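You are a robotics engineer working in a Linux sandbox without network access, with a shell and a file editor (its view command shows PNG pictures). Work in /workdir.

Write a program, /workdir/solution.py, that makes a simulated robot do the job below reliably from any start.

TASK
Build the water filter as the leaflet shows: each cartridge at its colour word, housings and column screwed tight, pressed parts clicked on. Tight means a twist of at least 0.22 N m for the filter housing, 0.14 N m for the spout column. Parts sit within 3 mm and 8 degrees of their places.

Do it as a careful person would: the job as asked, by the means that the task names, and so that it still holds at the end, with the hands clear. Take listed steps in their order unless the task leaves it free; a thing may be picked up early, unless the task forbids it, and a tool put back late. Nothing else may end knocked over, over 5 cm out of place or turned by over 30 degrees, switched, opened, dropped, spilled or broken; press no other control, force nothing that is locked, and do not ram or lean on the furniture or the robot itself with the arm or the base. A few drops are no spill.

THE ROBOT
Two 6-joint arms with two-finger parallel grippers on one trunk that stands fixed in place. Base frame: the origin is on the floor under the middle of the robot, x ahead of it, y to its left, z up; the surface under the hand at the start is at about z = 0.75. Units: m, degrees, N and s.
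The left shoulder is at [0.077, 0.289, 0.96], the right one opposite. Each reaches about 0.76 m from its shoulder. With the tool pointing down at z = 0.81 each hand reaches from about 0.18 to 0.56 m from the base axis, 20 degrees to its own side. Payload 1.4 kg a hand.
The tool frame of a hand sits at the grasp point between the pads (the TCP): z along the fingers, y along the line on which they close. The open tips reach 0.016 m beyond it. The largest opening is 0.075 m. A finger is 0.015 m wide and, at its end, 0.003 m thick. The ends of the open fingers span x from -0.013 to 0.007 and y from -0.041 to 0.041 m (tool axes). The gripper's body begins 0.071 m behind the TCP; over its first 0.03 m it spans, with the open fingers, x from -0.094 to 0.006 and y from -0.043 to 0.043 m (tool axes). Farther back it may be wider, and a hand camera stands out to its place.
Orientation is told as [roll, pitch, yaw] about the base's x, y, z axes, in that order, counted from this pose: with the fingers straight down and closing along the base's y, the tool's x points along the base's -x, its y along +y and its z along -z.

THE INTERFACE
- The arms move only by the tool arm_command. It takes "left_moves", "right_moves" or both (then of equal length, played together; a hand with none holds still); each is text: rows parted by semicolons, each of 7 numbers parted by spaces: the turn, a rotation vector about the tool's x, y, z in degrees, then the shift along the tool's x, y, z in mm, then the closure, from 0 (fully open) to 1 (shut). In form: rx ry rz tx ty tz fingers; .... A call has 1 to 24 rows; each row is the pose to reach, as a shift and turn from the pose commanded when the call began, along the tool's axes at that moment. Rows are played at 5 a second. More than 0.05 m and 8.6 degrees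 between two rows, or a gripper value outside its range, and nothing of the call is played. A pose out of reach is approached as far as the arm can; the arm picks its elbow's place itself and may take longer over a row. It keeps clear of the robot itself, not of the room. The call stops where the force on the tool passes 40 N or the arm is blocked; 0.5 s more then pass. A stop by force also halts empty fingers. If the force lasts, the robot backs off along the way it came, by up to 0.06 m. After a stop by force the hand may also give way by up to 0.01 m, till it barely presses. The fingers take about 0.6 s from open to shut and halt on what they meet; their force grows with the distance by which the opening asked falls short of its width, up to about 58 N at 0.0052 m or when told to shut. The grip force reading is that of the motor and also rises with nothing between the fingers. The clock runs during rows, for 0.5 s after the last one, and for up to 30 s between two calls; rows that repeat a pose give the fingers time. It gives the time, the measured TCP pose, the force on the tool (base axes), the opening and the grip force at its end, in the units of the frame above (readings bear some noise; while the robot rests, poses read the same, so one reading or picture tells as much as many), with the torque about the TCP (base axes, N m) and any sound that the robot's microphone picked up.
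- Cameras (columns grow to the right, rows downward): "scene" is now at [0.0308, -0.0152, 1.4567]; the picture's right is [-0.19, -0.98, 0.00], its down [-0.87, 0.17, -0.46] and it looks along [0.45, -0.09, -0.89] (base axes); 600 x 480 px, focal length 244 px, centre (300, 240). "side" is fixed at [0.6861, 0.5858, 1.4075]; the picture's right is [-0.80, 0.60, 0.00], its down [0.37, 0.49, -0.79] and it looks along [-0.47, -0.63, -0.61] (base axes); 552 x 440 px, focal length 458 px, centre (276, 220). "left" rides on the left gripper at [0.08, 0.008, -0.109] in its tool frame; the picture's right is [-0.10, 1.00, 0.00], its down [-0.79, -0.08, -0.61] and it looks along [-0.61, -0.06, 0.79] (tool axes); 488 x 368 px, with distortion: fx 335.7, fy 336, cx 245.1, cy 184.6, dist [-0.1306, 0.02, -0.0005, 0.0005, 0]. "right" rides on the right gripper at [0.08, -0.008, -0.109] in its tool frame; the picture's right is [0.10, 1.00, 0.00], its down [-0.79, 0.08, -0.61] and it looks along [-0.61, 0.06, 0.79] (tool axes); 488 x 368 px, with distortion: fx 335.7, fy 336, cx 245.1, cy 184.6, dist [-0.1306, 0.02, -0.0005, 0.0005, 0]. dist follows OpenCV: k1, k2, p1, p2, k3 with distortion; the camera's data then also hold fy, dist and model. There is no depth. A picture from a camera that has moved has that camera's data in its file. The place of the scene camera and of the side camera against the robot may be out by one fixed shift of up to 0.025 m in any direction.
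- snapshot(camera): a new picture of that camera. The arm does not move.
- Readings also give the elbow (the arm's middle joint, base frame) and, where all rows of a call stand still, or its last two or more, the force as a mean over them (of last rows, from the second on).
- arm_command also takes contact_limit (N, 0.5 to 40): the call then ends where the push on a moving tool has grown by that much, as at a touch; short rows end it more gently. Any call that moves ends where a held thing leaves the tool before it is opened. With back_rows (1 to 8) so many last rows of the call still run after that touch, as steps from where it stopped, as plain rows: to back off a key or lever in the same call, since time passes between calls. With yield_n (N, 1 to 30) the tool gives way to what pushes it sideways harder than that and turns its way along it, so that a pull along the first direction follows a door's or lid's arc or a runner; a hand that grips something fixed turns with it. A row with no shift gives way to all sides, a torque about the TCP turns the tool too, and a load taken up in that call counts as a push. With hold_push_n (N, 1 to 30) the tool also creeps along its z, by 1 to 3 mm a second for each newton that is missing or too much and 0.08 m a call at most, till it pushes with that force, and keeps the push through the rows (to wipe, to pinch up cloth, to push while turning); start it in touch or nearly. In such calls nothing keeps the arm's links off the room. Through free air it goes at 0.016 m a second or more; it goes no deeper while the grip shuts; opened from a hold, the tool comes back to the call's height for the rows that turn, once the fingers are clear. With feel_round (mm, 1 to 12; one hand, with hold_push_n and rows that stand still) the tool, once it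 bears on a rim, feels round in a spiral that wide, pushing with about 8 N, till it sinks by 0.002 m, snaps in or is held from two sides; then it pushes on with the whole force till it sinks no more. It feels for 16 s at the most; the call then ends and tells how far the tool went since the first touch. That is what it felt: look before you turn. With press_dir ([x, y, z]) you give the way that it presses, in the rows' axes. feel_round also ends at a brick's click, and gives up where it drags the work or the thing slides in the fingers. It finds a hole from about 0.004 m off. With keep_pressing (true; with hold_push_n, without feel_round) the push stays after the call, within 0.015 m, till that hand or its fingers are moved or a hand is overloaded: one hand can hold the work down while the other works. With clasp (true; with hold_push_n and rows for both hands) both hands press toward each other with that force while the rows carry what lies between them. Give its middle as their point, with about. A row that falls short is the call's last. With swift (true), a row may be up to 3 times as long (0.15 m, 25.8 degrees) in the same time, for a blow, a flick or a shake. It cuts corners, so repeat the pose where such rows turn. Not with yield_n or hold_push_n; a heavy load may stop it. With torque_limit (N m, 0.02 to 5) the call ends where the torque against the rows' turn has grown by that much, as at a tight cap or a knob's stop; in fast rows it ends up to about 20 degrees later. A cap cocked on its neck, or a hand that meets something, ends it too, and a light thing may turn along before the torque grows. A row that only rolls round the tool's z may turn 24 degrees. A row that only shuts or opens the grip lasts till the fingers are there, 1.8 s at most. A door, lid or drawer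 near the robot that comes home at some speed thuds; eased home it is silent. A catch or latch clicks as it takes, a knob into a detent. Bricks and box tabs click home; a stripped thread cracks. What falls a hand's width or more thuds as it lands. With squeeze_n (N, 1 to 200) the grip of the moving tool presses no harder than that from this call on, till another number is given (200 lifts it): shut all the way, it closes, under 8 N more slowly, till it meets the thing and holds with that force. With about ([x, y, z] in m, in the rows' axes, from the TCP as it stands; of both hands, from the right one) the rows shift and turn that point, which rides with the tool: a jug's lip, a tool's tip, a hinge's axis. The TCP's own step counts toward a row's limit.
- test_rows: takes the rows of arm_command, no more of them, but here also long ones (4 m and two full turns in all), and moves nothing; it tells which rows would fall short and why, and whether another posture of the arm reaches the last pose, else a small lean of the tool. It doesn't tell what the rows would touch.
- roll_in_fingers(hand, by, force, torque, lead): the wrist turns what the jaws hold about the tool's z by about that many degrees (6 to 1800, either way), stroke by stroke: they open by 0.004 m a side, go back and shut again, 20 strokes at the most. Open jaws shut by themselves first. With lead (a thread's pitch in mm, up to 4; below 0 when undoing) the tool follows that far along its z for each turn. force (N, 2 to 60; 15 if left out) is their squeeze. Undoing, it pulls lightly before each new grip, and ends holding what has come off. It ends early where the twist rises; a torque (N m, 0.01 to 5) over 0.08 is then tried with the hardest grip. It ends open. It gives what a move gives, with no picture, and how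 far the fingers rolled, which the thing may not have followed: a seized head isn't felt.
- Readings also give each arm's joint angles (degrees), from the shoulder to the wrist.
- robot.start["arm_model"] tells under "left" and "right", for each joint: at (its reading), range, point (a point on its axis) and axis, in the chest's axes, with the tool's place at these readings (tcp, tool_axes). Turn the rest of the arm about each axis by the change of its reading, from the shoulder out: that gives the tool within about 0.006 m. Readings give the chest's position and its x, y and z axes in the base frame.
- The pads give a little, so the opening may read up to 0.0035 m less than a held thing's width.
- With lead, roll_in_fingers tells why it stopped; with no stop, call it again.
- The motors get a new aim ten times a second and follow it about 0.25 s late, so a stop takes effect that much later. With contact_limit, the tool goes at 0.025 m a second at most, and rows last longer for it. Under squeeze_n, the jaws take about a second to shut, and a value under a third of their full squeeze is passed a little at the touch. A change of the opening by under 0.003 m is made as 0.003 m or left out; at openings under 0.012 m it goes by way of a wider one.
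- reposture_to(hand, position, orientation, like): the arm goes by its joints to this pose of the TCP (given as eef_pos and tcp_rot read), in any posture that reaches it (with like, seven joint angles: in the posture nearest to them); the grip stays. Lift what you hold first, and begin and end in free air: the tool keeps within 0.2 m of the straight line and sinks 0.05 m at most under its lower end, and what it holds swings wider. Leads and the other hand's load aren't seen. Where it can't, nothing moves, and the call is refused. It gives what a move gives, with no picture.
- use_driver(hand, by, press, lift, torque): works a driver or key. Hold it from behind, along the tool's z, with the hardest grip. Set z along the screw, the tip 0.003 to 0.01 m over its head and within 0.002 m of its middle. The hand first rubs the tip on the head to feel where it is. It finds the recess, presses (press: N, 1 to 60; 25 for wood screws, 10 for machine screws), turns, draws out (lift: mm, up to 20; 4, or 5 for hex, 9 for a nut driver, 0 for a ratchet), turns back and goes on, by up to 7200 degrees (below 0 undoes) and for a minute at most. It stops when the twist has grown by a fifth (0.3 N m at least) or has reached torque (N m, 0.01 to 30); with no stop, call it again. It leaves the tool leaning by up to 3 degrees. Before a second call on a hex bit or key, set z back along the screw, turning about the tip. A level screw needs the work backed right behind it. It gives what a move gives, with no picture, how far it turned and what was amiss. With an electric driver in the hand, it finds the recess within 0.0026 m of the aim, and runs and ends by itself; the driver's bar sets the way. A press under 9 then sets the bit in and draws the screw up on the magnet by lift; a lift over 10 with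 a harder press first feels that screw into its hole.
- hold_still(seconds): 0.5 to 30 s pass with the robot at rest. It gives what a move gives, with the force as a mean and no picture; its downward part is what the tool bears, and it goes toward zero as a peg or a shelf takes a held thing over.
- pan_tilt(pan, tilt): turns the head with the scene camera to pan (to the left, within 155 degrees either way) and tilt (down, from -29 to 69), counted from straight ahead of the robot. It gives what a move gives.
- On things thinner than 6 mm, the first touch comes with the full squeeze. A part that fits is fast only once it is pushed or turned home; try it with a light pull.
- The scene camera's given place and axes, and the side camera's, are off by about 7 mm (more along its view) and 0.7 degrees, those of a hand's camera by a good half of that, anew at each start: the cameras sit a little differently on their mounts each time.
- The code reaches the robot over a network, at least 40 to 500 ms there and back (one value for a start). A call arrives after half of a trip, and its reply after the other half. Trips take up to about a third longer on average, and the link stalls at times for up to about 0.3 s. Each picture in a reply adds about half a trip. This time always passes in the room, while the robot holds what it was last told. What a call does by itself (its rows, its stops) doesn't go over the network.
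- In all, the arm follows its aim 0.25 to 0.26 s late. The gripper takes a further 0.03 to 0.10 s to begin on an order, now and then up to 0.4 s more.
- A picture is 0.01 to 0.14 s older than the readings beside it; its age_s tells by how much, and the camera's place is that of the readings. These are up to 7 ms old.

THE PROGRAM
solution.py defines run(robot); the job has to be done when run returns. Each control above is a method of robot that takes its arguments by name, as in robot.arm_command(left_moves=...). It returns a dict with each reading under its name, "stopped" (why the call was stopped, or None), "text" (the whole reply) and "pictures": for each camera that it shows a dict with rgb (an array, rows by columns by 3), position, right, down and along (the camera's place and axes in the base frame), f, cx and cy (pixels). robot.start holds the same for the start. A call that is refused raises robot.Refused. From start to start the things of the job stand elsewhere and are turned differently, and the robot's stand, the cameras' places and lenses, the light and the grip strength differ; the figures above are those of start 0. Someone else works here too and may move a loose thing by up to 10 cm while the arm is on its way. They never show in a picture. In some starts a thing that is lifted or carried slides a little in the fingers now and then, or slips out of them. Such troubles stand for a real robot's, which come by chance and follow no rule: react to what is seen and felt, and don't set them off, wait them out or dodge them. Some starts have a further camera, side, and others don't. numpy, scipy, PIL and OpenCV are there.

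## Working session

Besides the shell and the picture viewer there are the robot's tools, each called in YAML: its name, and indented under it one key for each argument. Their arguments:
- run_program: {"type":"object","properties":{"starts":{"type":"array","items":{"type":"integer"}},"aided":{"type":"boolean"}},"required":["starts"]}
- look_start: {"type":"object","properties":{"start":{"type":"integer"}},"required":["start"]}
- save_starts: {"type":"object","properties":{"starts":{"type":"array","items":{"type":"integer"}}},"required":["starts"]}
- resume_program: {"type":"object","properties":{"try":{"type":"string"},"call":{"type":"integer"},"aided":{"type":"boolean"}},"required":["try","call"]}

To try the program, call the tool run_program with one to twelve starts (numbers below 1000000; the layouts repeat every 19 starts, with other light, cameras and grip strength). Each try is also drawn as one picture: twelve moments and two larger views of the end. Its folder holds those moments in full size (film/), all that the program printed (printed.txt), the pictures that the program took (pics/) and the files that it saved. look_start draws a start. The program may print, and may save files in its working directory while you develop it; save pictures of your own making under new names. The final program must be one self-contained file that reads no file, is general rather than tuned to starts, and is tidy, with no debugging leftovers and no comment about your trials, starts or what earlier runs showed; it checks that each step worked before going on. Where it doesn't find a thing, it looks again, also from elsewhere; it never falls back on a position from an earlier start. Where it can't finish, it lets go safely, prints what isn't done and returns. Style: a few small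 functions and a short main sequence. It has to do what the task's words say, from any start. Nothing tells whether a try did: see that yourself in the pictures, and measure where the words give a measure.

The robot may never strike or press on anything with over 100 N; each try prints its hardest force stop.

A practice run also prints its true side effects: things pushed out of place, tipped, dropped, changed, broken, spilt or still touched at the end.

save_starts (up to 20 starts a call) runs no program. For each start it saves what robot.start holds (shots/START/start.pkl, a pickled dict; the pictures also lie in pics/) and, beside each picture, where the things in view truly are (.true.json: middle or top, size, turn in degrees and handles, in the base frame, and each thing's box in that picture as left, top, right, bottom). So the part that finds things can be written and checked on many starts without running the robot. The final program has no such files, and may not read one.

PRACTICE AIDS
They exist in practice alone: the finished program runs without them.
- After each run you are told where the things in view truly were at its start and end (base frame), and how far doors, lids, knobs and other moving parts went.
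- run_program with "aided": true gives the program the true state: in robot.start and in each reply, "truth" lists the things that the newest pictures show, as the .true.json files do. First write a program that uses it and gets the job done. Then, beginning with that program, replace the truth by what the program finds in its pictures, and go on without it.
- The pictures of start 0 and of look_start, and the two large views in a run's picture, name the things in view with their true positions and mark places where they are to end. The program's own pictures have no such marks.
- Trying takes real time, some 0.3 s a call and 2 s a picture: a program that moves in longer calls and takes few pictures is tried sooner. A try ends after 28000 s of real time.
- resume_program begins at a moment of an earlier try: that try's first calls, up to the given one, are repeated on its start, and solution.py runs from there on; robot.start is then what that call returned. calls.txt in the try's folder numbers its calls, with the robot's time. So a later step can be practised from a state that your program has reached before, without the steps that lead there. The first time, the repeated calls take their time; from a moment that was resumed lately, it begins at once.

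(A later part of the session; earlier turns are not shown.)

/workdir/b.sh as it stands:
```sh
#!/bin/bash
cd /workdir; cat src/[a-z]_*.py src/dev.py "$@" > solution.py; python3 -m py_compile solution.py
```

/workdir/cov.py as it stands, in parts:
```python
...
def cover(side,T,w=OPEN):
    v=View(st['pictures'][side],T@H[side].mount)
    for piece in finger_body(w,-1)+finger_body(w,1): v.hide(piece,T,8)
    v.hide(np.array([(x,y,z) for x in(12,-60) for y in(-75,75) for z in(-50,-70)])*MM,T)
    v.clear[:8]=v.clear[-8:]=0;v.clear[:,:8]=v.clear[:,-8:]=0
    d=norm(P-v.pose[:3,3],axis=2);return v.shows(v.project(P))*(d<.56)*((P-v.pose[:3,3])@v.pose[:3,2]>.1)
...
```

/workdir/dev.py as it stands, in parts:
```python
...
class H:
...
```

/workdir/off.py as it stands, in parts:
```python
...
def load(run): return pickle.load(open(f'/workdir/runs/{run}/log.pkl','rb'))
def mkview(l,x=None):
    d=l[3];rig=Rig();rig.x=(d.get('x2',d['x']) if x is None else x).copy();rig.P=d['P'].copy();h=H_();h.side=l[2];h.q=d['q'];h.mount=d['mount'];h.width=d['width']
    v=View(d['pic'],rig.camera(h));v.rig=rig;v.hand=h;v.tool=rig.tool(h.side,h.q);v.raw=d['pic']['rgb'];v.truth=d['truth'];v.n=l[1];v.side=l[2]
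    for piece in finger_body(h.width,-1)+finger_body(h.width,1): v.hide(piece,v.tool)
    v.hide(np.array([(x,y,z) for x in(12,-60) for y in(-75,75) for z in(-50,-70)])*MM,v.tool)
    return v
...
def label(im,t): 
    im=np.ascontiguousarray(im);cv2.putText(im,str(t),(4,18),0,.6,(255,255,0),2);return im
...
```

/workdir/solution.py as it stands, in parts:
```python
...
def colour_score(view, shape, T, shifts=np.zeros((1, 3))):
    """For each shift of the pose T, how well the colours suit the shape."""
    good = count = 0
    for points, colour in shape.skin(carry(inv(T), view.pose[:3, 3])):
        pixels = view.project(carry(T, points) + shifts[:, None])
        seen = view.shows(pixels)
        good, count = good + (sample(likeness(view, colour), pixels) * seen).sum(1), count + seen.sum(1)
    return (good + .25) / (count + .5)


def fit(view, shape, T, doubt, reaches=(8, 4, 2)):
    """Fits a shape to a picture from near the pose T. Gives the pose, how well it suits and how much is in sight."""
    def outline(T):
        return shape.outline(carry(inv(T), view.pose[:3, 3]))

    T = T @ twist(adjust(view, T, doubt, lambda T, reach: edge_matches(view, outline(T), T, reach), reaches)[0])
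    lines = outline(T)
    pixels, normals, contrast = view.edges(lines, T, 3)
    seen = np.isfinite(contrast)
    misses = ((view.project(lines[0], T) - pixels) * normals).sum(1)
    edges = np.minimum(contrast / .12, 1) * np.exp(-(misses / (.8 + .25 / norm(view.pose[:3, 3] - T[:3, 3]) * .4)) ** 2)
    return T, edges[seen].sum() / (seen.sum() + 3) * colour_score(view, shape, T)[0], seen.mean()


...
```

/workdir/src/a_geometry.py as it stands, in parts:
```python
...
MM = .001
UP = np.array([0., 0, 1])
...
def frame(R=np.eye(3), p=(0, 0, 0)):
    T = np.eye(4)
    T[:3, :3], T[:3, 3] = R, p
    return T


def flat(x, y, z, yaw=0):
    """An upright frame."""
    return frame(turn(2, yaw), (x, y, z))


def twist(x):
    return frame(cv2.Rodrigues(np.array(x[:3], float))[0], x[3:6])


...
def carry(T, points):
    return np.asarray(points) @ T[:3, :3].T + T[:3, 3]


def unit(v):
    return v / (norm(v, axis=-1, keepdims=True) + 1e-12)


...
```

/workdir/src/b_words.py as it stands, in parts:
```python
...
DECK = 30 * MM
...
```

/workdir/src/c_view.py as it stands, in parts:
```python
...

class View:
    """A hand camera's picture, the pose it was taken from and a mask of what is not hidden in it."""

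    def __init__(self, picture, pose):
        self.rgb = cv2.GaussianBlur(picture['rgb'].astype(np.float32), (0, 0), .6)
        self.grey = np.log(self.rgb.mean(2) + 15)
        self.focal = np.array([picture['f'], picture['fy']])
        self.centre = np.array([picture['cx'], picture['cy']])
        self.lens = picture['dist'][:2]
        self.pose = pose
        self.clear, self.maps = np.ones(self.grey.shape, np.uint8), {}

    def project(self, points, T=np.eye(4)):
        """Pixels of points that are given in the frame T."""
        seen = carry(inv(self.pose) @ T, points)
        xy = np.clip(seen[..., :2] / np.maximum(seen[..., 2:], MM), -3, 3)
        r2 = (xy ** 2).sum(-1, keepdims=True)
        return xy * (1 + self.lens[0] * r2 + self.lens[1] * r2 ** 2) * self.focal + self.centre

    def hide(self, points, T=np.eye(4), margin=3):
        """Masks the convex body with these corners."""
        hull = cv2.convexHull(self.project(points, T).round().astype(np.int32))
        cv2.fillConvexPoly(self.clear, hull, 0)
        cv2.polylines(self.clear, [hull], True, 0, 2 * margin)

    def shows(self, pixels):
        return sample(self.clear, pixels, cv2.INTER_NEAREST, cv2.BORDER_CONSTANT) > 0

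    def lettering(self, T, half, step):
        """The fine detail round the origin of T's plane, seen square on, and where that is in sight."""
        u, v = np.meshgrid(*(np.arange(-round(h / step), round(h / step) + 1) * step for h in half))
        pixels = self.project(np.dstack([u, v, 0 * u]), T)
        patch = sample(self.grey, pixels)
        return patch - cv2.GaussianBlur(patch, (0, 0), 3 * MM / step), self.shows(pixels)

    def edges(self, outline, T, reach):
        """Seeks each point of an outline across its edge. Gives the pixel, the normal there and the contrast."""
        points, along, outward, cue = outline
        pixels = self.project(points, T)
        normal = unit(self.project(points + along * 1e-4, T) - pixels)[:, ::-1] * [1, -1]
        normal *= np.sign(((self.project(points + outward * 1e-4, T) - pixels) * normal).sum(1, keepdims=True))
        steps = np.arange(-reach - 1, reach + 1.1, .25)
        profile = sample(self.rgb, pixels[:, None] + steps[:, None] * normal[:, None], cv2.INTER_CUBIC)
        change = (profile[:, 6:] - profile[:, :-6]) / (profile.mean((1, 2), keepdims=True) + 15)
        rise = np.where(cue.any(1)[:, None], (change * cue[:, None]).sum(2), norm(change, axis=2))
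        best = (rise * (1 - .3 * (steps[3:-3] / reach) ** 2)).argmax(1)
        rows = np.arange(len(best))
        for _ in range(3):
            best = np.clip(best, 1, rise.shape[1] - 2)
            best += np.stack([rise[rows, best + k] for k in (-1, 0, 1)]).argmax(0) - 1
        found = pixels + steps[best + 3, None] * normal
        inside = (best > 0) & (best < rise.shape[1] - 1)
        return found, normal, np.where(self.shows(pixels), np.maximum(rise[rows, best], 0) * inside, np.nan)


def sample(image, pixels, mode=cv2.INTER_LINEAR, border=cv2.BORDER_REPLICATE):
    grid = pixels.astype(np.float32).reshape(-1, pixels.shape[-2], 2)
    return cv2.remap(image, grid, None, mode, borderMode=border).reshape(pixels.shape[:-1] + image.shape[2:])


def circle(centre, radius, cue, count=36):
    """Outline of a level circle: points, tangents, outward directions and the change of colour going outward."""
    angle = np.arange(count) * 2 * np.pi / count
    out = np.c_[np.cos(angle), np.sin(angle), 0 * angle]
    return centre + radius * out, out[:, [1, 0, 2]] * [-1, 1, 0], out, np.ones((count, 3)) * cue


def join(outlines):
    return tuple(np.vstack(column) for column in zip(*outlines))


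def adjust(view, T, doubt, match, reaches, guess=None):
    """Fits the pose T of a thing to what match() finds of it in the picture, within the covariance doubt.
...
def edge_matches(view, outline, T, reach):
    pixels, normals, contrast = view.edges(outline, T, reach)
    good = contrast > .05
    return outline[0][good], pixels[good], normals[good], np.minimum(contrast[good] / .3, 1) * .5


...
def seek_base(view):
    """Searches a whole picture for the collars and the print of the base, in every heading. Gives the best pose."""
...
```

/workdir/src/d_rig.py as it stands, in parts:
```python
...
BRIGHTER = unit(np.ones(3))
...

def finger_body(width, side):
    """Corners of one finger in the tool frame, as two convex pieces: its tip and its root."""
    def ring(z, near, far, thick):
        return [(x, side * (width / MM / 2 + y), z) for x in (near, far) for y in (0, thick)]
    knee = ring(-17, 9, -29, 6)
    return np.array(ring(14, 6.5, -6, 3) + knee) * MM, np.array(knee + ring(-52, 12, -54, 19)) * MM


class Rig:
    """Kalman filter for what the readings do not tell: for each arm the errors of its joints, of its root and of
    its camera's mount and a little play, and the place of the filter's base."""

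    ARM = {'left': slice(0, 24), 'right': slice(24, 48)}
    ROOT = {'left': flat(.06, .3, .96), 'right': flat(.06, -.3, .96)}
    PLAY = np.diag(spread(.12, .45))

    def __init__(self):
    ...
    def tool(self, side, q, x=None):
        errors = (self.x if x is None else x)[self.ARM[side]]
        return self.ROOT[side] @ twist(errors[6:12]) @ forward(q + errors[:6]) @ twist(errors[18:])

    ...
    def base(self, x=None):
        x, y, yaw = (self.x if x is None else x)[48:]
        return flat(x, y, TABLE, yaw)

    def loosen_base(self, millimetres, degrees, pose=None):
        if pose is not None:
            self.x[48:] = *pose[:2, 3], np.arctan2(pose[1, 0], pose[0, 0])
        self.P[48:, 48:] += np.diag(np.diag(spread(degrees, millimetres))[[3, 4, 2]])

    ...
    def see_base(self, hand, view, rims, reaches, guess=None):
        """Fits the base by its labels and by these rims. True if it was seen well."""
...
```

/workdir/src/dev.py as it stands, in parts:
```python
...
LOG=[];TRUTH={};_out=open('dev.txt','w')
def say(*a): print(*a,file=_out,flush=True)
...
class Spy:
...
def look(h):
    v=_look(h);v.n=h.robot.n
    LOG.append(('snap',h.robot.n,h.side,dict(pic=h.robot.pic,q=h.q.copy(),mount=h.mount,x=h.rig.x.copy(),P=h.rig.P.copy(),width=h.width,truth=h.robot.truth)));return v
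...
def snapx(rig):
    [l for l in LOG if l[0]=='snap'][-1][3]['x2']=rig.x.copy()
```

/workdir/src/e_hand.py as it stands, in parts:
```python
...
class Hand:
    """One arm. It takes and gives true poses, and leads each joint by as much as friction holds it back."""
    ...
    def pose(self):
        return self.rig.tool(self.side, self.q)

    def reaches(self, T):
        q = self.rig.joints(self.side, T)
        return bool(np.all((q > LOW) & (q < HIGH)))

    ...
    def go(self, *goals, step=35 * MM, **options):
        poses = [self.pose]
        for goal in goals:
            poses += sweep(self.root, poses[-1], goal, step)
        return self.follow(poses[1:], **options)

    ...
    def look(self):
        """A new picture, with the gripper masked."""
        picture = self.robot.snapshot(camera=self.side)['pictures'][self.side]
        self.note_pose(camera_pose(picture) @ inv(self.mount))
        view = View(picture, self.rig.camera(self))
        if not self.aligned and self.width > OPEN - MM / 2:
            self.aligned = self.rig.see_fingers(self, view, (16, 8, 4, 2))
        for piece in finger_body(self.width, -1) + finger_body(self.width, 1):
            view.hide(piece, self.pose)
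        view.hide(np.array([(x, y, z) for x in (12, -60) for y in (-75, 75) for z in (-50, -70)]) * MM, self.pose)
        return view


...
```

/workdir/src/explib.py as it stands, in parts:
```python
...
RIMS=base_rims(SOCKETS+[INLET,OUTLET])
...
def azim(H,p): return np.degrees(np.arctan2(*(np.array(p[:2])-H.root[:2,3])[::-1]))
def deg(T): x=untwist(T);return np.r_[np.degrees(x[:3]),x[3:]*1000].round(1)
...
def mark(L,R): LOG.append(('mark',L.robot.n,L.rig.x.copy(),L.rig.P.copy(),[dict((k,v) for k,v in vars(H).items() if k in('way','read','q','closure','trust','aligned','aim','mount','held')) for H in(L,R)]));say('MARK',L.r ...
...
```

View /workdir/v/a.png

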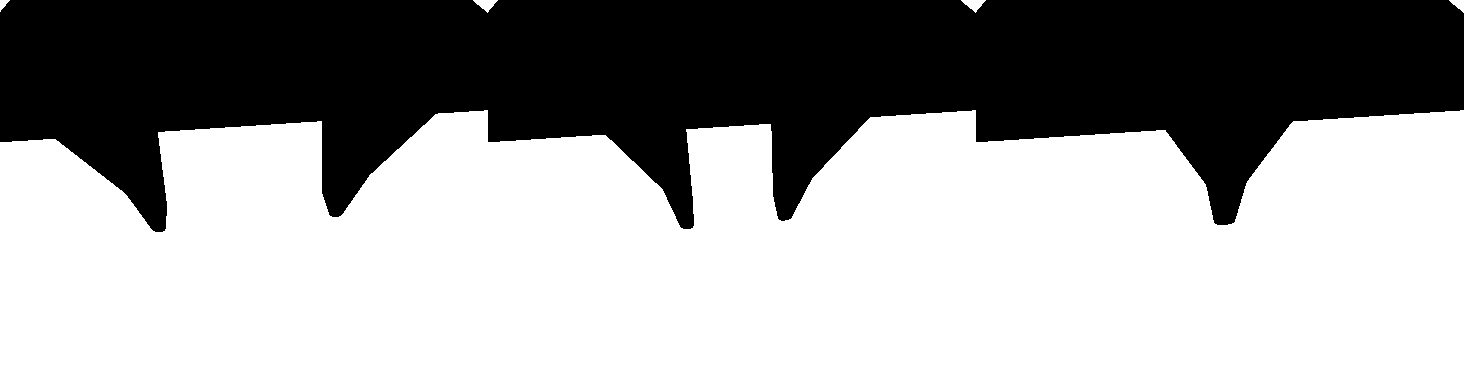

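```bash
cd /workdir; cp -r src src_v1; python3 - <<'EOF'
import re
p='src/c_view.py';s=open(p).read()
old=s[s.index('class View:'):s.index('    def lettering')]
new='''class View:
    """A hand camera's picture, the pose it was taken from and, for each pixel, how far out nothing is in the way."""

    def __init__(self, picture, pose):
        self.rgb = cv2.GaussianBlur(picture['rgb'].astype(np.float32), (0, 0), .6)
        self.grey = np.log(self.rgb.mean(2) + 15)
        self.focal = np.array([picture['f'], picture['fy']])
        self.centre = np.array([picture['cx'], picture['cy']])
        self.lens = picture['dist'][:2]
        self.pose, self.maps, self.gripper = pose, {}, []
        self.mask()

    def project(self, points, T=np.eye(4)):
        """Pixels of points that are given in the frame T."""
        seen = carry(inv(self.pose) @ T, points)
        xy = np.clip(seen[..., :2] / np.maximum(seen[..., 2:], MM), -3, 3)
        r2 = xy[..., :1] ** 2 + xy[..., 1:] ** 2
        return xy * (1 + r2 * (self.lens[0] + self.lens[1] * r2)) * self.focal + self.centre

    def range(self, points):
        return np.hypot(points[..., 0] - self.pose[0, 3], points[..., 1] - self.pose[1, 3])

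    def mask(self, bodies=()):
        """Takes the gripper and these convex bodies, given by their corners, as all that is in the way."""
        self.free = np.full(self.grey.shape, 9, np.float32)
        covers = [(self.range(corners).min() + 4 * MM, self.project(corners)) for corners in bodies
                  if carry(inv(self.pose), corners)[:, 2].min() > .01]
        for reach, pixels in sorted(covers, key=lambda cover: -cover[0]) + [(0, pixels) for pixels in self.gripper]:
            hull = cv2.convexHull(pixels.round().astype(np.int32))
            cv2.fillConvexPoly(self.free, hull, float(reach))
            cv2.polylines(self.free, [hull], True, float(reach), 6)

    def sight(self, points, T=np.eye(4)):
        """Pixels of these points, and which of them are in sight."""
        points = carry(T, points)
        pixels = self.project(points)
        return pixels, sample(self.free, pixels, cv2.INTER_NEAREST, cv2.BORDER_CONSTANT) > self.range(points)

    def normals(self, outline, T):
        """The way out across each point of an outline, in the picture."""
        points, along, outward, _ = outline
        pixels = self.project(points, T)
        normal = unit(self.project(points + along * 1e-4, T) - pixels)[:, ::-1] * [1, -1]
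        return normal * np.sign(((self.project(points + outward * 1e-4, T) - pixels) * normal).sum(1, keepdims=True))

'''
s=s.replace(old,new)
s=s.replace('''        pixels = self.project(np.dstack([u, v, 0 * u]), T)
''','''        pixels, seen = self.sight(np.dstack([u, v, 0 * u]), T)
''').replace("3 * MM / step), self.shows(pixels)","3 * MM / step), seen")
s=s.replace('''        points, along, outward, cue = outline
        pixels = self.project(points, T)
        normal = unit(self.project(points + along * 1e-4, T) - pixels)[:, ::-1] * [1, -1]
        normal *= np.sign(((self.project(points + outward * 1e-4, T) - pixels) * normal).sum(1, keepdims=True))
        steps''','''        (pixels, seen), normal, cue = self.sight(outline[0], T), self.normals(outline, T), outline[3]
        steps''').replace("np.where(self.shows(pixels), np.maximum","np.where(seen, np.maximum")
open(p,'w').write(s)

p='src/d_rig.py';s=open(p).read()
old=s[s.index('def finger_body'):s.index('class Rig')]
new='''def gripper_pieces(width):
    """Corners, in the tool frame, of the convex pieces of the gripper that its camera sees."""
    def ring(side, z, near, far, thick):
        return [(x, side * (width / MM / 2 + y), z) for x in (near, far) for y in (0, thick)]

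    rings = (14, 6.5, -6, 3), (-17, 9, -29, 6), (-52, 12, -54, 19), (-64, 12, -60, 21)
    pieces = [ring(side, *a) + ring(side, *b) for side in (-1, 1) for a, b in zip(rings, rings[1:])]
    pieces.append([(x, y, z) for x in (10, -60) for y in (-75, 75) for z in (-61, -75)])
    return np.array(pieces) * MM


'''
s=s.replace(old,new);open(p,'w').write(s)

p='src/e_hand.py';s=open(p).read()
old=s[s.index("        for piece in finger_body"):s.index("        return view\n")]
s=s.replace(old,'''        view.gripper, view.hand, view.q = view.project(gripper_pieces(self.width), self.pose), self, self.q
        view.mask()
''');open(p,'w').write(s)

p='off.py';s=open(p).read()
old=s[s.index("    for piece in finger_body"):s.index("    return v\n")]
s=s.replace(old,"    v.gripper=v.project(gripper_pieces(h.width),v.tool);v.mask();v.q=h.q;v.tag=d.get('tag')\n");open(p,'w').write(s)
EOF
cat > src/f_shapes.py <<'EOF'

# ---------------------------------------------------------------- the parts' shapes

# Colour: its two chroma figures, their tolerance, and how red, green and blue change on leaving it (0: any way).
BLUE = (-.14, -.23, .13, (.9, 0, -.9))
ORANGE = (.3, .14, .11, (-1, 1, 0))
RED = (.5, 0, .2, (-1, 1, 0))
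GREEN = (-.27, .19, .16, (1.3, -1.3, 0))
BLACK = (0, -.02, .12, BRIGHTER)
PALE = (0, 0, .07, (0, 0, 0))
MIRROR = (0, 0, 9, (0, 0, 0))
CLEAR = None


class Shape:
    """Upright drums (bottom, top, radius, colour) and tubes (centre line, radius, colour), in millimetres."""

    def __init__(self, drums=(), tubes=()):
        self.drums = [(low * MM, high * MM, radius * MM, colour) for low, high, radius, colour in drums]
        self.tubes = [(np.array(line) * MM, radius * MM, colour) for line, radius, colour in tubes]
        corners = [circle(UP * z, drum[2], 0, 12)[0] for drum in self.drums for z in drum[:2]]
        corners += [line + way * radius for line, radius, _ in self.tubes for way in (*np.eye(3), *-np.eye(3))]
        self.corners = np.vstack(corners)
        self.height = self.corners[:, 2].max()
        self.keyed = bool(drums and tubes)
        self.core = Shape(drums) if self.keyed else self
        self.radius = norm(self.core.corners[:, :2], axis=1).max()

    def visible(self, points, eye):
        rays = points[:, None] + unit(eye - points)[:, None] * np.geomspace(MM, .12, 24)[:, None]
        away, z = np.hypot(rays[..., 0], rays[..., 1]), rays[..., 2]
        hits = [(z > low - 1e-5) & (z < high + 1e-5) & (away < radius - MM / 10) for low, high, radius, _ in self.drums]
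        return ~np.any(hits, axis=(0, 2)) if hits else np.ones(len(points), bool)

    def outline(self, eye):
        """The edges that show from the point eye."""
        lines, tubes = [], list(self.tubes)
        for k, (low, high, radius, colour) in enumerate(self.drums):
            if colour is CLEAR:
                continue
            count = 24 if radius > 8 * MM else 12
            top = circle(UP * high, radius, colour[3], count)
            covered = k + 1 < len(self.drums) and self.drums[k + 1][2] > radius - MM
            lines.append((*top[:2], np.tile(UP, (count, 1)), top[3]) if covered else top)
            if k == 0 or any(colour[3]):
                lines.append(circle(UP * low, radius, colour[3], count))
            if high - low > 7 * MM:
                count = 3 + int((high - low) / (12 * MM))
                tubes.append((np.linspace(low + 2 * MM, high - 2 * MM, count)[:, None] * UP, radius, colour))
        for line, radius, colour in tubes:
            along, toward = unit(np.gradient(line, axis=0)), eye - line
            toward -= along * (toward * along).sum(1, keepdims=True)
            for side in (-1, 1):
                out = unit(side * np.cross(along, unit(toward)) + toward * radius / (toward ** 2).sum(1, keepdims=True))
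                lines.append((line + out * radius, along, out, np.ones((len(line), 3)) * colour[3]))
        outline = join(lines)
        shown = self.visible(outline[0], eye)
        return tuple(column[shown] for column in outline)

    def skin(self, eye):
        """Points on the faces that show from the point eye, by colour."""
        facing = np.arctan2(eye[1], eye[0]) + np.array([-.6, 0, .6])
        facing = np.c_[np.cos(facing), np.sin(facing), np.zeros(3)]
        patches = [(line + unit(eye - line) * radius, colour) for line, radius, colour in self.tubes]
        for low, high, radius, colour in self.drums:
            wall = [facing * radius + UP * (low + (high - low) * t) for t in (.3, .7)] * int(high - low > 7 * MM)
            patches.append((np.vstack(wall + [circle(UP * (high + MM / 50), radius * .65, 0, 6)[0]]), colour))
        patches = [(points[self.visible(points, eye)], colour) for points, colour in patches if colour not in (CLEAR, MIRROR)]
        return [patch for patch in patches if len(patch[0])]


def arc(x, z, radius, start, end, count):
    return [(x + radius * np.cos(a), 0, z + radius * np.sin(a)) for a in rad(np.linspace(start, end, count))]


def cartridge(colour):
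    return Shape([(0, 94, 19, colour), (94, 100, 19, PALE), (100, 108, 5.7, PALE)])


SHAPES = {
    'housing': Shape([(0, 10, 27, BLUE), (10, 115, 26.5, CLEAR), (115, 132.5, 16.8, BLUE)]),
    'orange cartridge': cartridge(ORANGE),
    'black cartridge': cartridge(BLACK),
    'white cartridge': cartridge(PALE),
    'cap': Shape([(.8, 13.7, 11.8, BLUE)]),
    'knob': Shape([(.7, 16, 13, GREEN)]),
    'limiter': Shape([(1, 19.7, 6.2, RED)]),
    'seal': Shape(tubes=[([(x, z, 2) for x, _, z in arc(0, 0, 25.8, 0, 350, 36)], 2.15, BLACK)]),
    'column': Shape([(0, 55, 15, MIRROR), (55, 60, 9.5, PALE), (60, 73, 5.5, PALE)]),
    'elbow': Shape([(0, 34, 14.5, PALE), (34, 37, 12, PALE)],
                   [([(x, 0, 30) for x in (16, 18, 20)], 6.5, PALE), ([(x, 0, 30) for x in (23, 25, 27)], 5, PALE)]),
    'spout': Shape([(0, 27, 9.6, MIRROR), (27, 29.5, 7, PALE), (29.5, 62, 4.2, MIRROR)],
                   [(arc(21, 67.5, 21, 180, 90, 5) + [(31, 0, 88.5), (40, 0, 88.5)] + arc(50, 75.5, 13, 90, 0, 4)
                     + [(63, 0, 70), (63, 0, 65)], 4.2, MIRROR)]),
    'strainer': Shape([(1, 19.5, 6.4, PALE)]),
}
EOF
cat > src/g_find.py <<'EOF'

# ---------------------------------------------------------------- finding shapes in pictures

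def likeness(view, colour):
    """How well each pixel has this colour, from 0 to 1. The dark grey gripper gives the white balance."""
    if id(colour) not in view.maps:
        grey = np.median(view.rgb[-40:, 180:310], axis=(0, 1)) + 3
        r, g, b = np.moveaxis(view.rgb * grey.mean() / grey, 2, 0)
        total = r + g + b + 12
        like = np.exp(-(((r - g) / total - colour[0]) ** 2 + ((g - b) / total - colour[1]) ** 2) ** 2 / colour[2] ** 4)
        shade = total / cv2.blur(cv2.dilate(cv2.blur(total, (7, 7)), np.ones((41, 41))), (31, 31))
        if colour is BLACK or colour is PALE:
            like = like * np.interp(shade, (.3, .55), (1, 0)) if colour is BLACK else like * np.interp(shade, (.15, .3), (0, 1))
        view.maps[id(colour)] = like.astype(np.float32)
    return view.maps[id(colour)]


def edge_maps(view):
    """For eight directions, one below the other: how surely an edge across that direction runs by each pixel."""
    if 'edges' not in view.maps:
        rgb = cv2.GaussianBlur(view.rgb, (0, 0), .7)
        gx, gy = (cv2.Sobel(rgb, -1, *d) / 8 / (rgb.mean(2, keepdims=True) + 15) for d in ((1, 0), (0, 1)))
        across = [norm(gx * np.cos(a) + gy * np.sin(a), axis=2) for a in np.arange(8, dtype=np.float32) * np.pi / 8]
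        maps = [np.clip((across[k] - 1.5 * across[k - 4] - .005) / .04, 0, 1) for k in range(8)]
        view.maps['edges'] = cv2.dilate(np.vstack(maps), np.ones((3, 3)))
    return view.maps['edges']


def colour_score(view, shape, T, shifts=np.zeros((1, 3))):
    """For each shift of the pose T, how well the colours suit the shape."""
    good = count = np.zeros(len(shifts))
    for points, colour in shape.skin(carry(inv(T), view.pose[:3, 3])):
        pixels, seen = view.sight(carry(T, points) + shifts[:, None])
        good, count = good + (sample(likeness(view, colour), pixels) * seen).sum(1), count + seen.sum(1)
    return (good + .25) / (count + .5)


def weight(view, T):
    """How much a view tells of a thing at the pose T."""
    return min(1, (.3 / norm(view.pose[:3, 3] - T[:3, 3])) ** 2)


def evidence(view, shape, T, shifts):
    """For each shift of the pose T, how well edges and colours suit the shape and how much of it is in sight."""
    outline = shape.outline(carry(inv(T), view.pose[:3, 3]))
    way = (np.arctan2(*view.normals(outline, T).T[::-1]) * 8 / np.pi).round() % 8
    pixels, seen = view.sight(carry(T, outline[0]) + shifts[:, None])
    pixels[..., 1] += way * len(view.grey)
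    edges = (sample(edge_maps(view), pixels) * seen).sum(1) / (seen.sum(1) + 3)
    return edges * colour_score(view, shape, T, shifts), seen.mean(1) ** 2 * weight(view, T)


def scan(views, shape, corner, tiles, cells=20, step=3 * MM):
    """A map of how well the shape suits all the views, in tiles from this corner on."""
    shifts = np.array([(x, y, 0) for x in range(cells) for y in range(cells)]) * step
    total, weights = np.zeros((2, tiles[0] * cells, tiles[1] * cells))
    for view in views:
        score, share = np.zeros((2, *total.shape))
        for i, j in np.ndindex(*tiles):
            T = frame(p=np.array([i + .5, j + .5, 0]) * cells * step) @ corner
            pixel = view.project(UP * shape.height / 2, T)
            if weight(view, T) > .3 and (abs(pixel - view.centre) < view.centre + 50).all():
                tile = np.s_[i * cells:(i + 1) * cells, j * cells:(j + 1) * cells]
                found = evidence(view, shape, T, shifts - [cells * step / 2, cells * step / 2, 0])
                score[tile], share[tile] = np.reshape(found, (2, cells, cells))
        total += cv2.dilate(score, np.ones((3, 3))) * share
        weights += share
    return total / (weights + .5)


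def fit(view, shape, T, doubt, reaches=(8, 4, 2)):
    """Fits a shape to a picture from near the pose T. Gives the pose, how well it suits and how much is in sight."""
    def outline(T):
        return shape.outline(carry(inv(T), view.pose[:3, 3]))

    T = T @ twist(adjust(view, T, doubt, lambda T, reach: edge_matches(view, outline(T), T, reach), reaches)[0])
    lines = outline(T)
    pixels, normals, contrast = view.edges(lines, T, 3)
    seen = np.isfinite(contrast)
    misses = ((view.project(lines[0], T) - pixels) * normals).sum(1)
    edges = np.minimum(contrast / .12, 1) * np.exp(-(misses / (.8 + .1 / norm(view.pose[:3, 3] - T[:3, 3]))) ** 2)
    return T, edges[seen].sum() / (seen.sum() + 3) * colour_score(view, shape, T)[0], seen.mean()
EOF
cat > t6.py <<'EOF'
from off import *
run=sys.argv[1];L=load(run);S=[l for l in L if l[0]=='snap'];m=[l for l in L if l[0]=='mark'][-1];x=m[2].copy();x[18:24]=x[42:48]=0
V=[mkview(l,x) for l in S];V=[v for v in V if v.tag=='survey' or v.side=='right' or '_start1'!=run[-7:]]
ims=[]
for name,sh in SHAPES.items():
    t=time.time();M=scan(V,sh.core,flat(.12,-.66,.758 if name=='seal' else .753),(12,22));M2=M.copy();out=[]
    for k in range(5):
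        i,j=np.unravel_index(M2.argmax(),M2.shape);out.append('(%d,%d)%.2f'%(120+3*i,-660+3*j,M2[i,j]));M2[max(0,i-10):i+10,max(0,j-10):j+10]=0
    print(name,'%.1fs'%(time.time()-t),*out);ims.append(label(np.dstack([(M[::-1,::-1]*255).astype(np.uint8)]*3),name))
tile(ims,'v/a.png',3)
EOF
python3 t6.py 019_start13
```

```text
housing 10.7s (588,114)0.54 (687,204)0.37 (717,342)0.36 (654,192)0.15 (555,105)0.08
orange cartridge 12.2s (483,294)0.68 (486,114)0.59 (486,204)0.44 (777,-294)0.29 (501,-99)0.27
black cartridge 15.1s (486,114)0.76 (483,294)0.56 (486,204)0.45 (777,-294)0.29 (591,-384)0.29
white cartridge 14.1s (486,114)0.76 (486,204)0.61 (483,294)0.57 (777,-294)0.40 (501,-99)0.37
cap 6.2s (390,294)0.58 (393,114)0.57 (393,204)0.53 (702,333)0.18 (672,192)0.15
knob 6.6s (378,-420)0.64 (378,-390)0.04 (756,-465)0.03 (159,-366)0.03 (723,-462)0.03
limiter 5.9s (471,-282)0.61 (468,-252)0.03 (774,-462)0.02 (165,-369)0.02 (804,-120)0.02
seal 10.2s (579,-384)0.57 (540,-285)0.55 (549,-471)0.40 (495,114)0.21 (582,111)0.14
column 11.2s (513,-396)0.59 (543,-87)0.42 (537,-12)0.41 (705,-411)0.40 (714,-294)0.39
elbow 9.4s (393,-345)0.71 (564,-165)0.58 (567,-99)0.57 (495,-129)0.56 (567,-15)0.55
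spout 9.5s (480,-489)0.53 (576,-177)0.44 (756,-435)0.44 (504,-135)0.43 (582,-87)0.43
strainer 6.2s (375,-282)0.59 (588,-177)0.51 (588,-93)0.49 (759,-438)0.47 (771,-288)0.46
```

View /workdir/v/a.png

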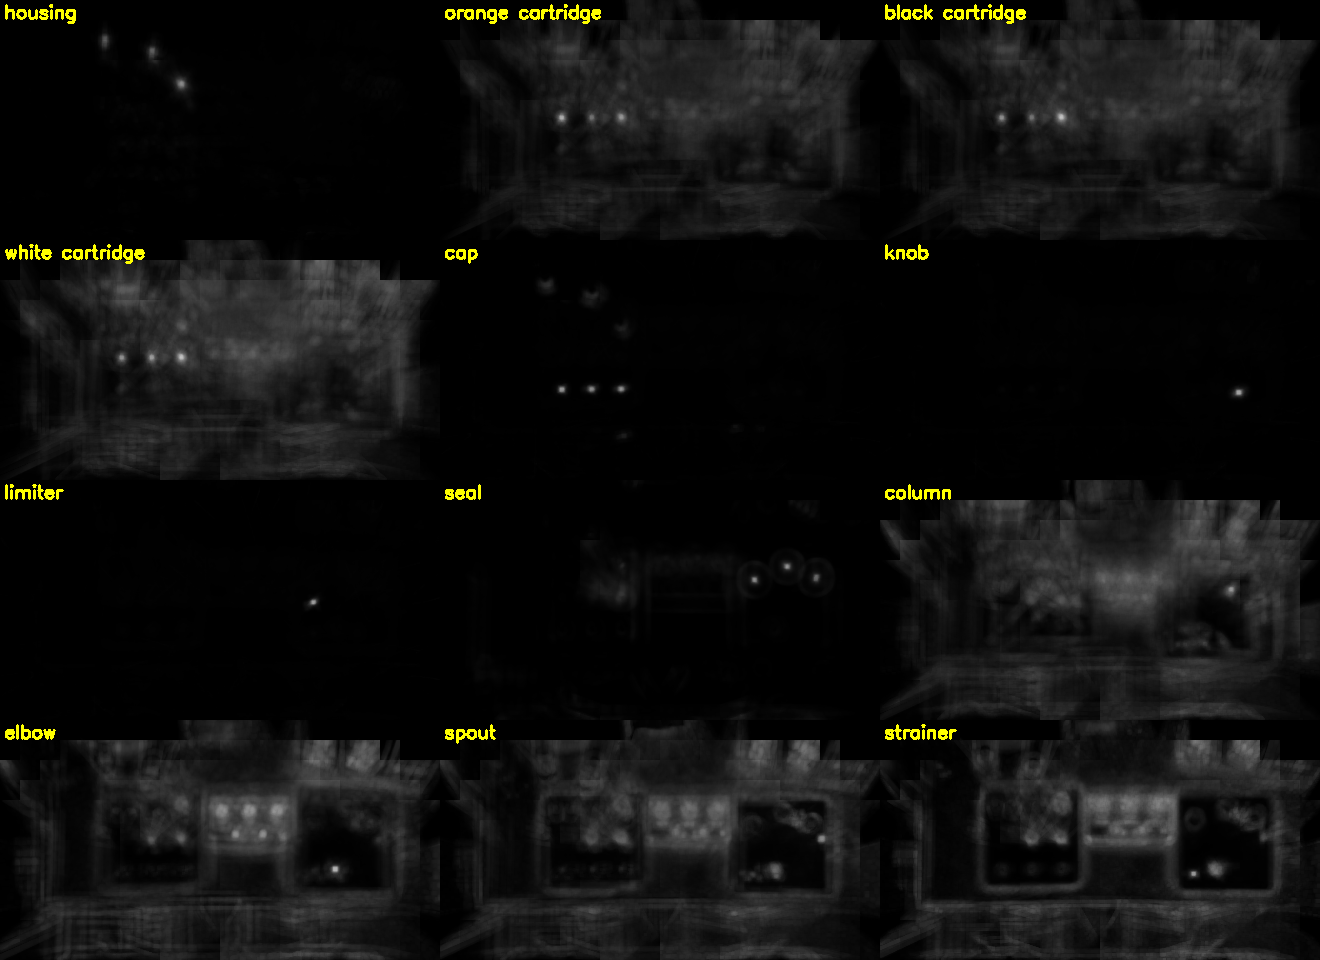

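```bash
cd /workdir; cat > src/exp14.py <<'EOF'
SURVEY=((.44,.05,20,-90),(.34,.05,10,-60),(.28,.15,20,60),(.28,.25,20,60),(.44,.25,20,90),(.52,.22,35,10),(.5,.38,35,0),(.34,.35,20,90),(.28,.35,20,-60),(.24,.45,10,-30),(.46,.46,25,-45),(.24,.25,-5,0))
def gaze(point,height,pitch,yaw):
    T=tool(point,pitch,yaw);eye=T[:3,:3]@[.08,0,-.109];ray=T[:3,:3]@[-.35,0,.937]
    return frame(p=-eye+ray*(height+eye[2])/ray[2])@T
VANT=((10,0),(30,0),(10,-50),(40,-30),(5,50),(20,35),(25,-60),(45,25),(50,0),(35,50))
def vantages(H,p):
    p=p+unit((H.root[:3,3]-p)*[1,1,0])*.04
    return [T for T in (gaze(p,.15,pit,azim(H,p)+dy*-np.sign(H.root[1,3])) for pit,dy in VANT) if H.reaches(T)]
def main(robot):
    robot=Spy(robot);rig=Rig();L,R=(Hand(robot,rig,s) for s in('left','right'))
    for H,sg in((L,1),(R,-1)): H.go(tool([.26,sg*.42,1.],10,sg*20))
    found=False
    for H,sg in((R,-1),(L,1)):
        H.go(tool([.3,sg*.2,.96],10,-sg*30));H.look();say('aligned',H.aligned);H.closure=1
        spots=[rig.base()[:3,3]+UP*DECK]*3 if found else [np.array([x,y,.78]) for x,y in((.47,-.09),(.36,-.05),(.55,-.1),(.45,.1),(.45,-.25))]
        for k in range(10):
            vs=vantages(H,spots[k]);H.go(vs[k%2]);v=H.look();LOG[-1][3]['tag']='cal';sc,B=seek_base(v);say(H.side,'seek',sc,B[:2,3])
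            if sc<1.4: continue
            if not found: rig.loosen_base(30,10,B)
            if rig.see_base(H,v,RIMS,(12,5,3,2),B): found=True;break
            spots.insert(k+1,B[:3,3]+UP*DECK)
        for T in vantages(H,rig.base()[:3,3]+UP*DECK)[:5]:
            H.go(T);v=H.look();LOG[-1][3]['tag']='cal';pre=inv(H.pose)@rig.base();ok=rig.see_base(H,v,RIMS,(10,4,2));snapx(rig);say(' ',ok,deg(pre@inv(inv(H.pose)@rig.base())),T[:3,3])
        for x,y,p,yaw in SURVEY:
            T=tool([x,sg*y,.955],p,sg*yaw)
            if not H.reaches(T): say('unreach',x,y);continue
            H.go(T);v=H.look();LOG[-1][3]['tag']='survey';say('  opp',rig.see_base(H,v,RIMS,(8,4,2)));snapx(rig)
        H.go(tool([.26,sg*.42,1.],10,sg*20))
    say(rig.x[48:]*1000,rig.words);mark(L,R)
EOF
./b.sh src/explib.py src/exp14.py
```

```text
(no output)
```

run_program:
  starts: [20,26,30,33,36,19]
  aided: true

```text
start 20: the program ran to its end; ended at 102 s after 51 calls; force stops 0; side effects: none; picture: runs/020_start20/film.png
truly, at the start (base frame, m): filter base middle [0.55, -0.14, 0.776], turned -90.0 degrees; housing seal middle [0.59, -0.348, 0.763], turned -91.0 degrees; sediment cartridge middle [0.49, 0.153, 0.808], turned -88.0 degrees; cartridge cap middle [0.392, 0.239, 0.761], turned -88.0 degrees; housing seal middle [0.664, -0.197, 0.752], turned 16.0 degrees; carbon cartridge middle [0.493, 0.063, 0.808], turned -88.0 degrees; cartridge cap middle [0.395, 0.149, 0.761], turned -88.0 degrees; housing seal middle [0.586, -0.528, 0.763], turned -91.0 degrees; mineral cartridge middle [0.486, 0.243, 0.808], turned -88.0 degrees; cartridge cap middle [0.398, 0.059, 0.761], turned -88.0 degrees; inlet strainer middle [0.391, -0.334, 0.764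], turned -91.0 degrees; flow limiter middle [0.486, -0.336, 0.764], turned -91.0 degrees; filter housing middle [0.609, 0.269, 0.82], turned -164.0 degrees; filter housing middle [0.59, 0.157, 0.82], turned -88.0 degrees; filter housing middle [0.593, 0.067, 0.82], turned -88.0 degrees; inlet elbow middle [0.397, -0.399, 0.772], turned -91.0 degrees
truly, at the end (base frame, m): filter base middle [0.55, -0.14, 0.776], turned -90.0 degrees; housing seal middle [0.59, -0.348, 0.763], turned -91.0 degrees; sediment cartridge middle [0.49, 0.153, 0.808], turned -88.0 degrees; cartridge cap middle [0.392, 0.239, 0.761], turned -88.0 degrees; housing seal middle [0.664, -0.197, 0.752], turned 16.0 degrees; carbon cartridge middle [0.493, 0.063, 0.808], turned -88.0 degrees; cartridge cap middle [0.395, 0.149, 0.761], turned -88.0 degrees; housing seal middle [0.586, -0.528, 0.763], turned -91.0 degrees; mineral cartridge middle [0.486, 0.243, 0.808], turned -88.0 degrees; cartridge cap middle [0.398, 0.059, 0.761], turned -88.0 degrees; inlet strainer middle [0.391, -0.334, 0.764], turned -91.0 degrees; flow limiter middle [0.486, -0.336, 0.764], turned -91.0 degrees; filter housing middle [0.609, 0.269, 0.82], turned -164.0 degrees; filter housing middle [0.59, 0.157, 0.82], turned -88.0 degrees; filter housing middle [0.593, 0.067, 0.82], turned -88.0 degrees; inlet elbow middle [0.397, -0.399, 0.772], turned -91.0 degrees
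EXC

start 26: the program ran to its end; ended at 159 s after 84 calls; force stops 0; side effects: none; picture: runs/020_start26/film.png
truly, at the start (base frame, m): filter base middle [0.552, -0.147, 0.776], turned -89.0 degrees; housing seal middle [0.623, -0.35, 0.762], turned 33.0 degrees; sediment cartridge middle [0.492, 0.163, 0.808], turned -95.0 degrees; cartridge cap middle [0.406, 0.262, 0.761], turned -95.0 degrees; housing seal middle [0.605, -0.435, 0.763], turned -90.0 degrees; carbon cartridge middle [0.484, 0.074, 0.808], turned -95.0 degrees; cartridge cap middle [0.398, 0.172, 0.761], turned -95.0 degrees; housing seal middle [0.645, -0.523, 0.764], turned 17.0 degrees; mineral cartridge middle [0.501, 0.253, 0.808], turned -95.0 degrees; cartridge cap middle [0.389, 0.083, 0.761], turned -95.0 degrees; inlet strainer middle [0.405, -0.335, 0.764], turned -90.0 degrees; flow limiter middle [0.5, -0.335, 0.764], turned -90.0 degrees; filter housing middle [0.712, 0.237, 0.816], turned 32.0 degrees; filter housing middle [0.592, 0.222, 0.82], turned -106.0 degrees; filter housing middle [0.583, 0.064, 0.82], turned -95.0 degrees; inlet elbow middle [0.413, -0.4, 0.772], turned -90.0 degrees
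truly, at the end (base frame, m): filter base middle [0.552, -0.147, 0.776], turned -89.0 degrees; housing seal middle [0.623, -0.35, 0.762], turned 33.0 degrees; sediment cartridge middle [0.492, 0.163, 0.808], turned -95.0 degrees; cartridge cap middle [0.406, 0.262, 0.761], turned -95.0 degrees; housing seal middle [0.605, -0.435, 0.763], turned -90.0 degrees; carbon cartridge middle [0.484, 0.074, 0.808], turned -95.0 degrees; cartridge cap middle [0.398, 0.172, 0.761], turned -95.0 degrees; housing seal middle [0.645, -0.523, 0.764], turned 17.0 degrees; mineral cartridge middle [0.501, 0.253, 0.808], turned -95.0 degrees; cartridge cap middle [0.389, 0.083, 0.761], turned -95.0 degrees; inlet strainer middle [0.405, -0.335, 0.764], turned -90.0 degrees; flow limiter middle [0.5, -0.335, 0.764], turned -90.0 degrees; filter housing middle [0.712, 0.237, 0.816], turned 32.0 degrees; filter housing middle [0.592, 0.222, 0.82], turned -106.0 degrees; filter housing middle [0.583, 0.064, 0.82], turned -95.0 degrees; inlet elbow middle [0.413, -0.4, 0.772], turned -90.0 degrees

start 30: the program ran to its end; ended at 157 s after 85 calls; force stops 0; side effects: none; picture: runs/020_start30/film.png
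truly, at the start (base frame, m): filter base middle [0.35, -0.04, 0.776], turned -90.0 degrees; housing seal middle [0.425, -0.246, 0.764], turned -168.0 degrees; sediment cartridge middle [0.268, 0.252, 0.808], turned -91.0 degrees; cartridge cap middle [0.175, 0.344, 0.761], turned -91.0 degrees; housing seal middle [0.405, -0.335, 0.763], turned -90.0 degrees; carbon cartridge middle [0.266, 0.162, 0.808], turned -91.0 degrees; cartridge cap middle [0.173, 0.255, 0.761], turned -91.0 degrees; housing seal middle [0.438, -0.418, 0.764], turned 46.0 degrees; mineral cartridge middle [0.27, 0.342, 0.808], turned -91.0 degrees; inlet strainer middle [0.205, -0.235, 0.764], turned -90.0 degrees; flow limiter middle [0.3, -0.235, 0.764], turned -90.0 degrees; filter housing middle [0.487, 0.331, 0.816], turned -117.0 degrees; filter housing middle [0.368, 0.25, 0.82], turned -91.0 degrees; filter housing middle [0.366, 0.16, 0.82], turned -91.0 degrees; inlet elbow middle [0.213, -0.3, 0.772], turned -90.0 degrees; spout column middle [0.295, -0.297, 0.79], turned 165.0 degrees
truly, at the end (base frame, m): filter base middle [0.35, -0.04, 0.776], turned -90.0 degrees; housing seal middle [0.425, -0.246, 0.764], turned -168.0 degrees; sediment cartridge middle [0.268, 0.252, 0.808], turned -91.0 degrees; cartridge cap middle [0.175, 0.344, 0.761], turned -91.0 degrees; housing seal middle [0.405, -0.335, 0.763], turned -90.0 degrees; carbon cartridge middle [0.266, 0.162, 0.808], turned -91.0 degrees; cartridge cap middle [0.173, 0.255, 0.761], turned -91.0 degrees; housing seal middle [0.438, -0.418, 0.764], turned 46.0 degrees; mineral cartridge middle [0.27, 0.342, 0.808], turned -91.0 degrees; cartridge cap middle [0.171, 0.165, 0.761], turned -91.0 degrees; inlet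 strainer middle [0.205, -0.235, 0.764], turned -90.0 degrees; flow limiter middle [0.3, -0.235, 0.764], turned -90.0 degrees; filter housing middle [0.487, 0.331, 0.816], turned -117.0 degrees; filter housing middle [0.368, 0.25, 0.82], turned -91.0 degrees; filter housing middle [0.366, 0.16, 0.82], turned -91.0 degrees; inlet elbow middle [0.213, -0.3, 0.772], turned -90.0 degrees

start 33: the program ran to its end; ended at 169 s after 85 calls; force stops 0; side effects: none; picture: runs/020_start33/film.png
truly, at the start (base frame, m): filter base middle [0.5, -0.04, 0.776], turned -90.0 degrees; housing seal middle [0.619, -0.135, 0.752], turned 66.0 degrees; sediment cartridge middle [0.45, 0.255, 0.808], turned -90.0 degrees; cartridge cap middle [0.355, 0.345, 0.761], turned -90.0 degrees; housing seal middle [0.566, -0.281, 0.76], turned 86.0 degrees; carbon cartridge middle [0.45, 0.165, 0.808], turned -90.0 degrees; cartridge cap middle [0.355, 0.255, 0.761], turned -90.0 degrees; housing seal middle [0.534, -0.444, 0.76], turned 17.0 degrees; mineral cartridge middle [0.45, 0.345, 0.808], turned -90.0 degrees; cartridge cap middle [0.355, 0.165, 0.761], turned -90.0 degrees; inlet strainer middle [0.355, -0.235, 0.764], turned -90.0 degrees; flow limiter middle [0.45, -0.235, 0.764], turned -90.0 degrees; filter housing middle [0.544, 0.462, 0.816], turned -4.0 degrees; filter housing middle [0.55, 0.255, 0.82], turned -90.0 degrees; filter housing middle [0.55, 0.165, 0.82], turned -90.0 degrees; inlet elbow middle [0.363, -0.3, 0.772], turned -90.0 degrees
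truly, at the end (base frame, m): filter base middle [0.5, -0.04, 0.776], turned -90.0 degrees; housing seal middle [0.619, -0.135, 0.752], turned 66.0 degrees; sediment cartridge middle [0.45, 0.255, 0.808], turned -90.0 degrees; cartridge cap middle [0.355, 0.345, 0.761], turned -90.0 degrees; housing seal middle [0.566, -0.281, 0.76], turned 86.0 degrees; carbon cartridge middle [0.45, 0.165, 0.808], turned -90.0 degrees; cartridge cap middle [0.355, 0.255, 0.761], turned -90.0 degrees; housing seal middle [0.534, -0.444, 0.76], turned 17.0 degrees; mineral cartridge middle [0.45, 0.345, 0.808], turned -90.0 degrees; cartridge cap middle [0.355, 0.165, 0.761], turned -90.0 degrees; inlet strainer middle [0.355, -0.235, 0.764], turned -90.0 degrees; flow limiter middle [0.45, -0.235, 0.764], turned -90.0 degrees; filter housing middle [0.544, 0.462, 0.816], turned -4.0 degrees; filter housing middle [0.55, 0.255, 0.82], turned -90.0 degrees; filter housing middle [0.55, 0.165, 0.82], turned -90.0 degrees; inlet elbow middle [0.363, -0.3, 0.772], turned -90.0 degrees

start 36: the program ran to its end; ended at 152 s after 84 calls; force stops 0; side effects: none; picture: runs/020_start36/film.png
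truly, at the start (base frame, m): filter base middle [0.45, -0.04, 0.776], turned -90.0 degrees; housing seal middle [0.497, -0.216, 0.762], turned 16.0 degrees; sediment cartridge middle [0.4, 0.255, 0.808], turned -90.0 degrees; cartridge cap middle [0.305, 0.345, 0.761], turned -90.0 degrees; housing seal middle [0.562, -0.132, 0.752], turned 13.0 degrees; carbon cartridge middle [0.4, 0.165, 0.808], turned -90.0 degrees; cartridge cap middle [0.305, 0.255, 0.761], turned -90.0 degrees; housing seal middle [0.478, -0.381, 0.762], turned 38.0 degrees; mineral cartridge middle [0.4, 0.345, 0.808], turned -90.0 degrees; cartridge cap middle [0.305, 0.165, 0.761], turned -90.0 degrees; inlet strainer middle [0.305, -0.235, 0.764], turned -90.0 degrees; flow limiter middle [0.4, -0.235, 0.764], turned -90.0 degrees; filter housing middle [0.592, 0.348, 0.816], turned 23.0 degrees; filter housing middle [0.486, 0.316, 0.82], turned -141.0 degrees; filter housing middle [0.5, 0.165, 0.82], turned -90.0 degrees; inlet elbow middle [0.313, -0.3, 0.772], turned -90.0 degrees
truly, at the end (base frame, m): filter base middle [0.45, -0.04, 0.776], turned -90.0 degrees; housing seal middle [0.497, -0.216, 0.762], turned 16.0 degrees; sediment cartridge middle [0.4, 0.255, 0.808], turned -90.0 degrees; cartridge cap middle [0.305, 0.345, 0.761], turned -90.0 degrees; housing seal middle [0.562, -0.132, 0.752], turned 13.0 degrees; carbon cartridge middle [0.4, 0.165, 0.808], turned -90.0 degrees; cartridge cap middle [0.305, 0.255, 0.761], turned -90.0 degrees; housing seal middle [0.478, -0.381, 0.762], turned 38.0 degrees; mineral cartridge middle [0.4, 0.345, 0.808], turned -90.0 degrees; cartridge cap middle [0.305, 0.165, 0.761], turned -90.0 degrees; inlet strainer middle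 [0.305, -0.235, 0.764], turned -90.0 degrees; flow limiter middle [0.4, -0.235, 0.764], turned -90.0 degrees; filter housing middle [0.592, 0.348, 0.816], turned 23.0 degrees; filter housing middle [0.486, 0.316, 0.82], turned -141.0 degrees; filter housing middle [0.5, 0.165, 0.82], turned -90.0 degrees; inlet elbow middle [0.313, -0.3, 0.772], turned -90.0 degrees

start 19: the program ran to its end; ended at 124 s after 60 calls; force stops 0; side effects: none; picture: runs/020_start19/film.png
truly, at the start (base frame, m): filter base middle [0.35, -0.09, 0.776], turned -90.0 degrees; housing seal middle [0.384, -0.273, 0.76], turned 130.0 degrees; sediment cartridge middle [0.3, 0.205, 0.808], turned -90.0 degrees; cartridge cap middle [0.205, 0.295, 0.761], turned -90.0 degrees; housing seal middle [0.411, -0.383, 0.763], turned -91.0 degrees; carbon cartridge middle [0.3, 0.115, 0.808], turned -90.0 degrees; cartridge cap middle [0.205, 0.205, 0.761], turned -90.0 degrees; housing seal middle [0.384, -0.475, 0.762], turned -113.0 degrees; mineral cartridge middle [0.3, 0.295, 0.808], turned -90.0 degrees; cartridge cap middle [0.205, 0.115, 0.761], turned -90.0 degrees; inlet strainer middle [0.213, -0.28, 0.764], turned -91.0 degrees; flow limiter middle [0.308, -0.281, 0.764], turned -91.0 degrees; filter housing middle [0.425, 0.299, 0.82], turned -16.0 degrees; filter housing middle [0.519, 0.199, 0.816], turned 158.0 degrees; filter housing middle [0.4, 0.115, 0.82], turned -90.0 degrees; inlet elbow middle [0.22, -0.345, 0.772], turned -91.0 degrees
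truly, at the end (base frame, m): filter base middle [0.35, -0.09, 0.776], turned -90.0 degrees; housing seal middle [0.384, -0.273, 0.76], turned 130.0 degrees; sediment cartridge middle [0.3, 0.205, 0.808], turned -90.0 degrees; cartridge cap middle [0.205, 0.295, 0.761], turned -90.0 degrees; housing seal middle [0.411, -0.383, 0.763], turned -91.0 degrees; carbon cartridge middle [0.3, 0.115, 0.808], turned -90.0 degrees; cartridge cap middle [0.205, 0.205, 0.761], turned -90.0 degrees; housing seal middle [0.384, -0.475, 0.762], turned -113.0 degrees; mineral cartridge middle [0.3, 0.295, 0.808], turned -90.0 degrees; cartridge cap middle [0.205, 0.115, 0.761], turned -90.0 degrees; inlet strainer middle [0.213, -0.28, 0.764], turned -91.0 degrees; flow limiter middle [0.308, -0.281, 0.764], turned -91.0 degrees; filter housing middle [0.425, 0.299, 0.82], turned -16.0 degrees; filter housing middle [0.519, 0.199, 0.816], turned 158.0 degrees; filter housing middle [0.4, 0.115, 0.82], turned -90.0 degrees; inlet elbow middle [0.22, -0.345, 0.772], turned -91.0 degrees
EXC
```

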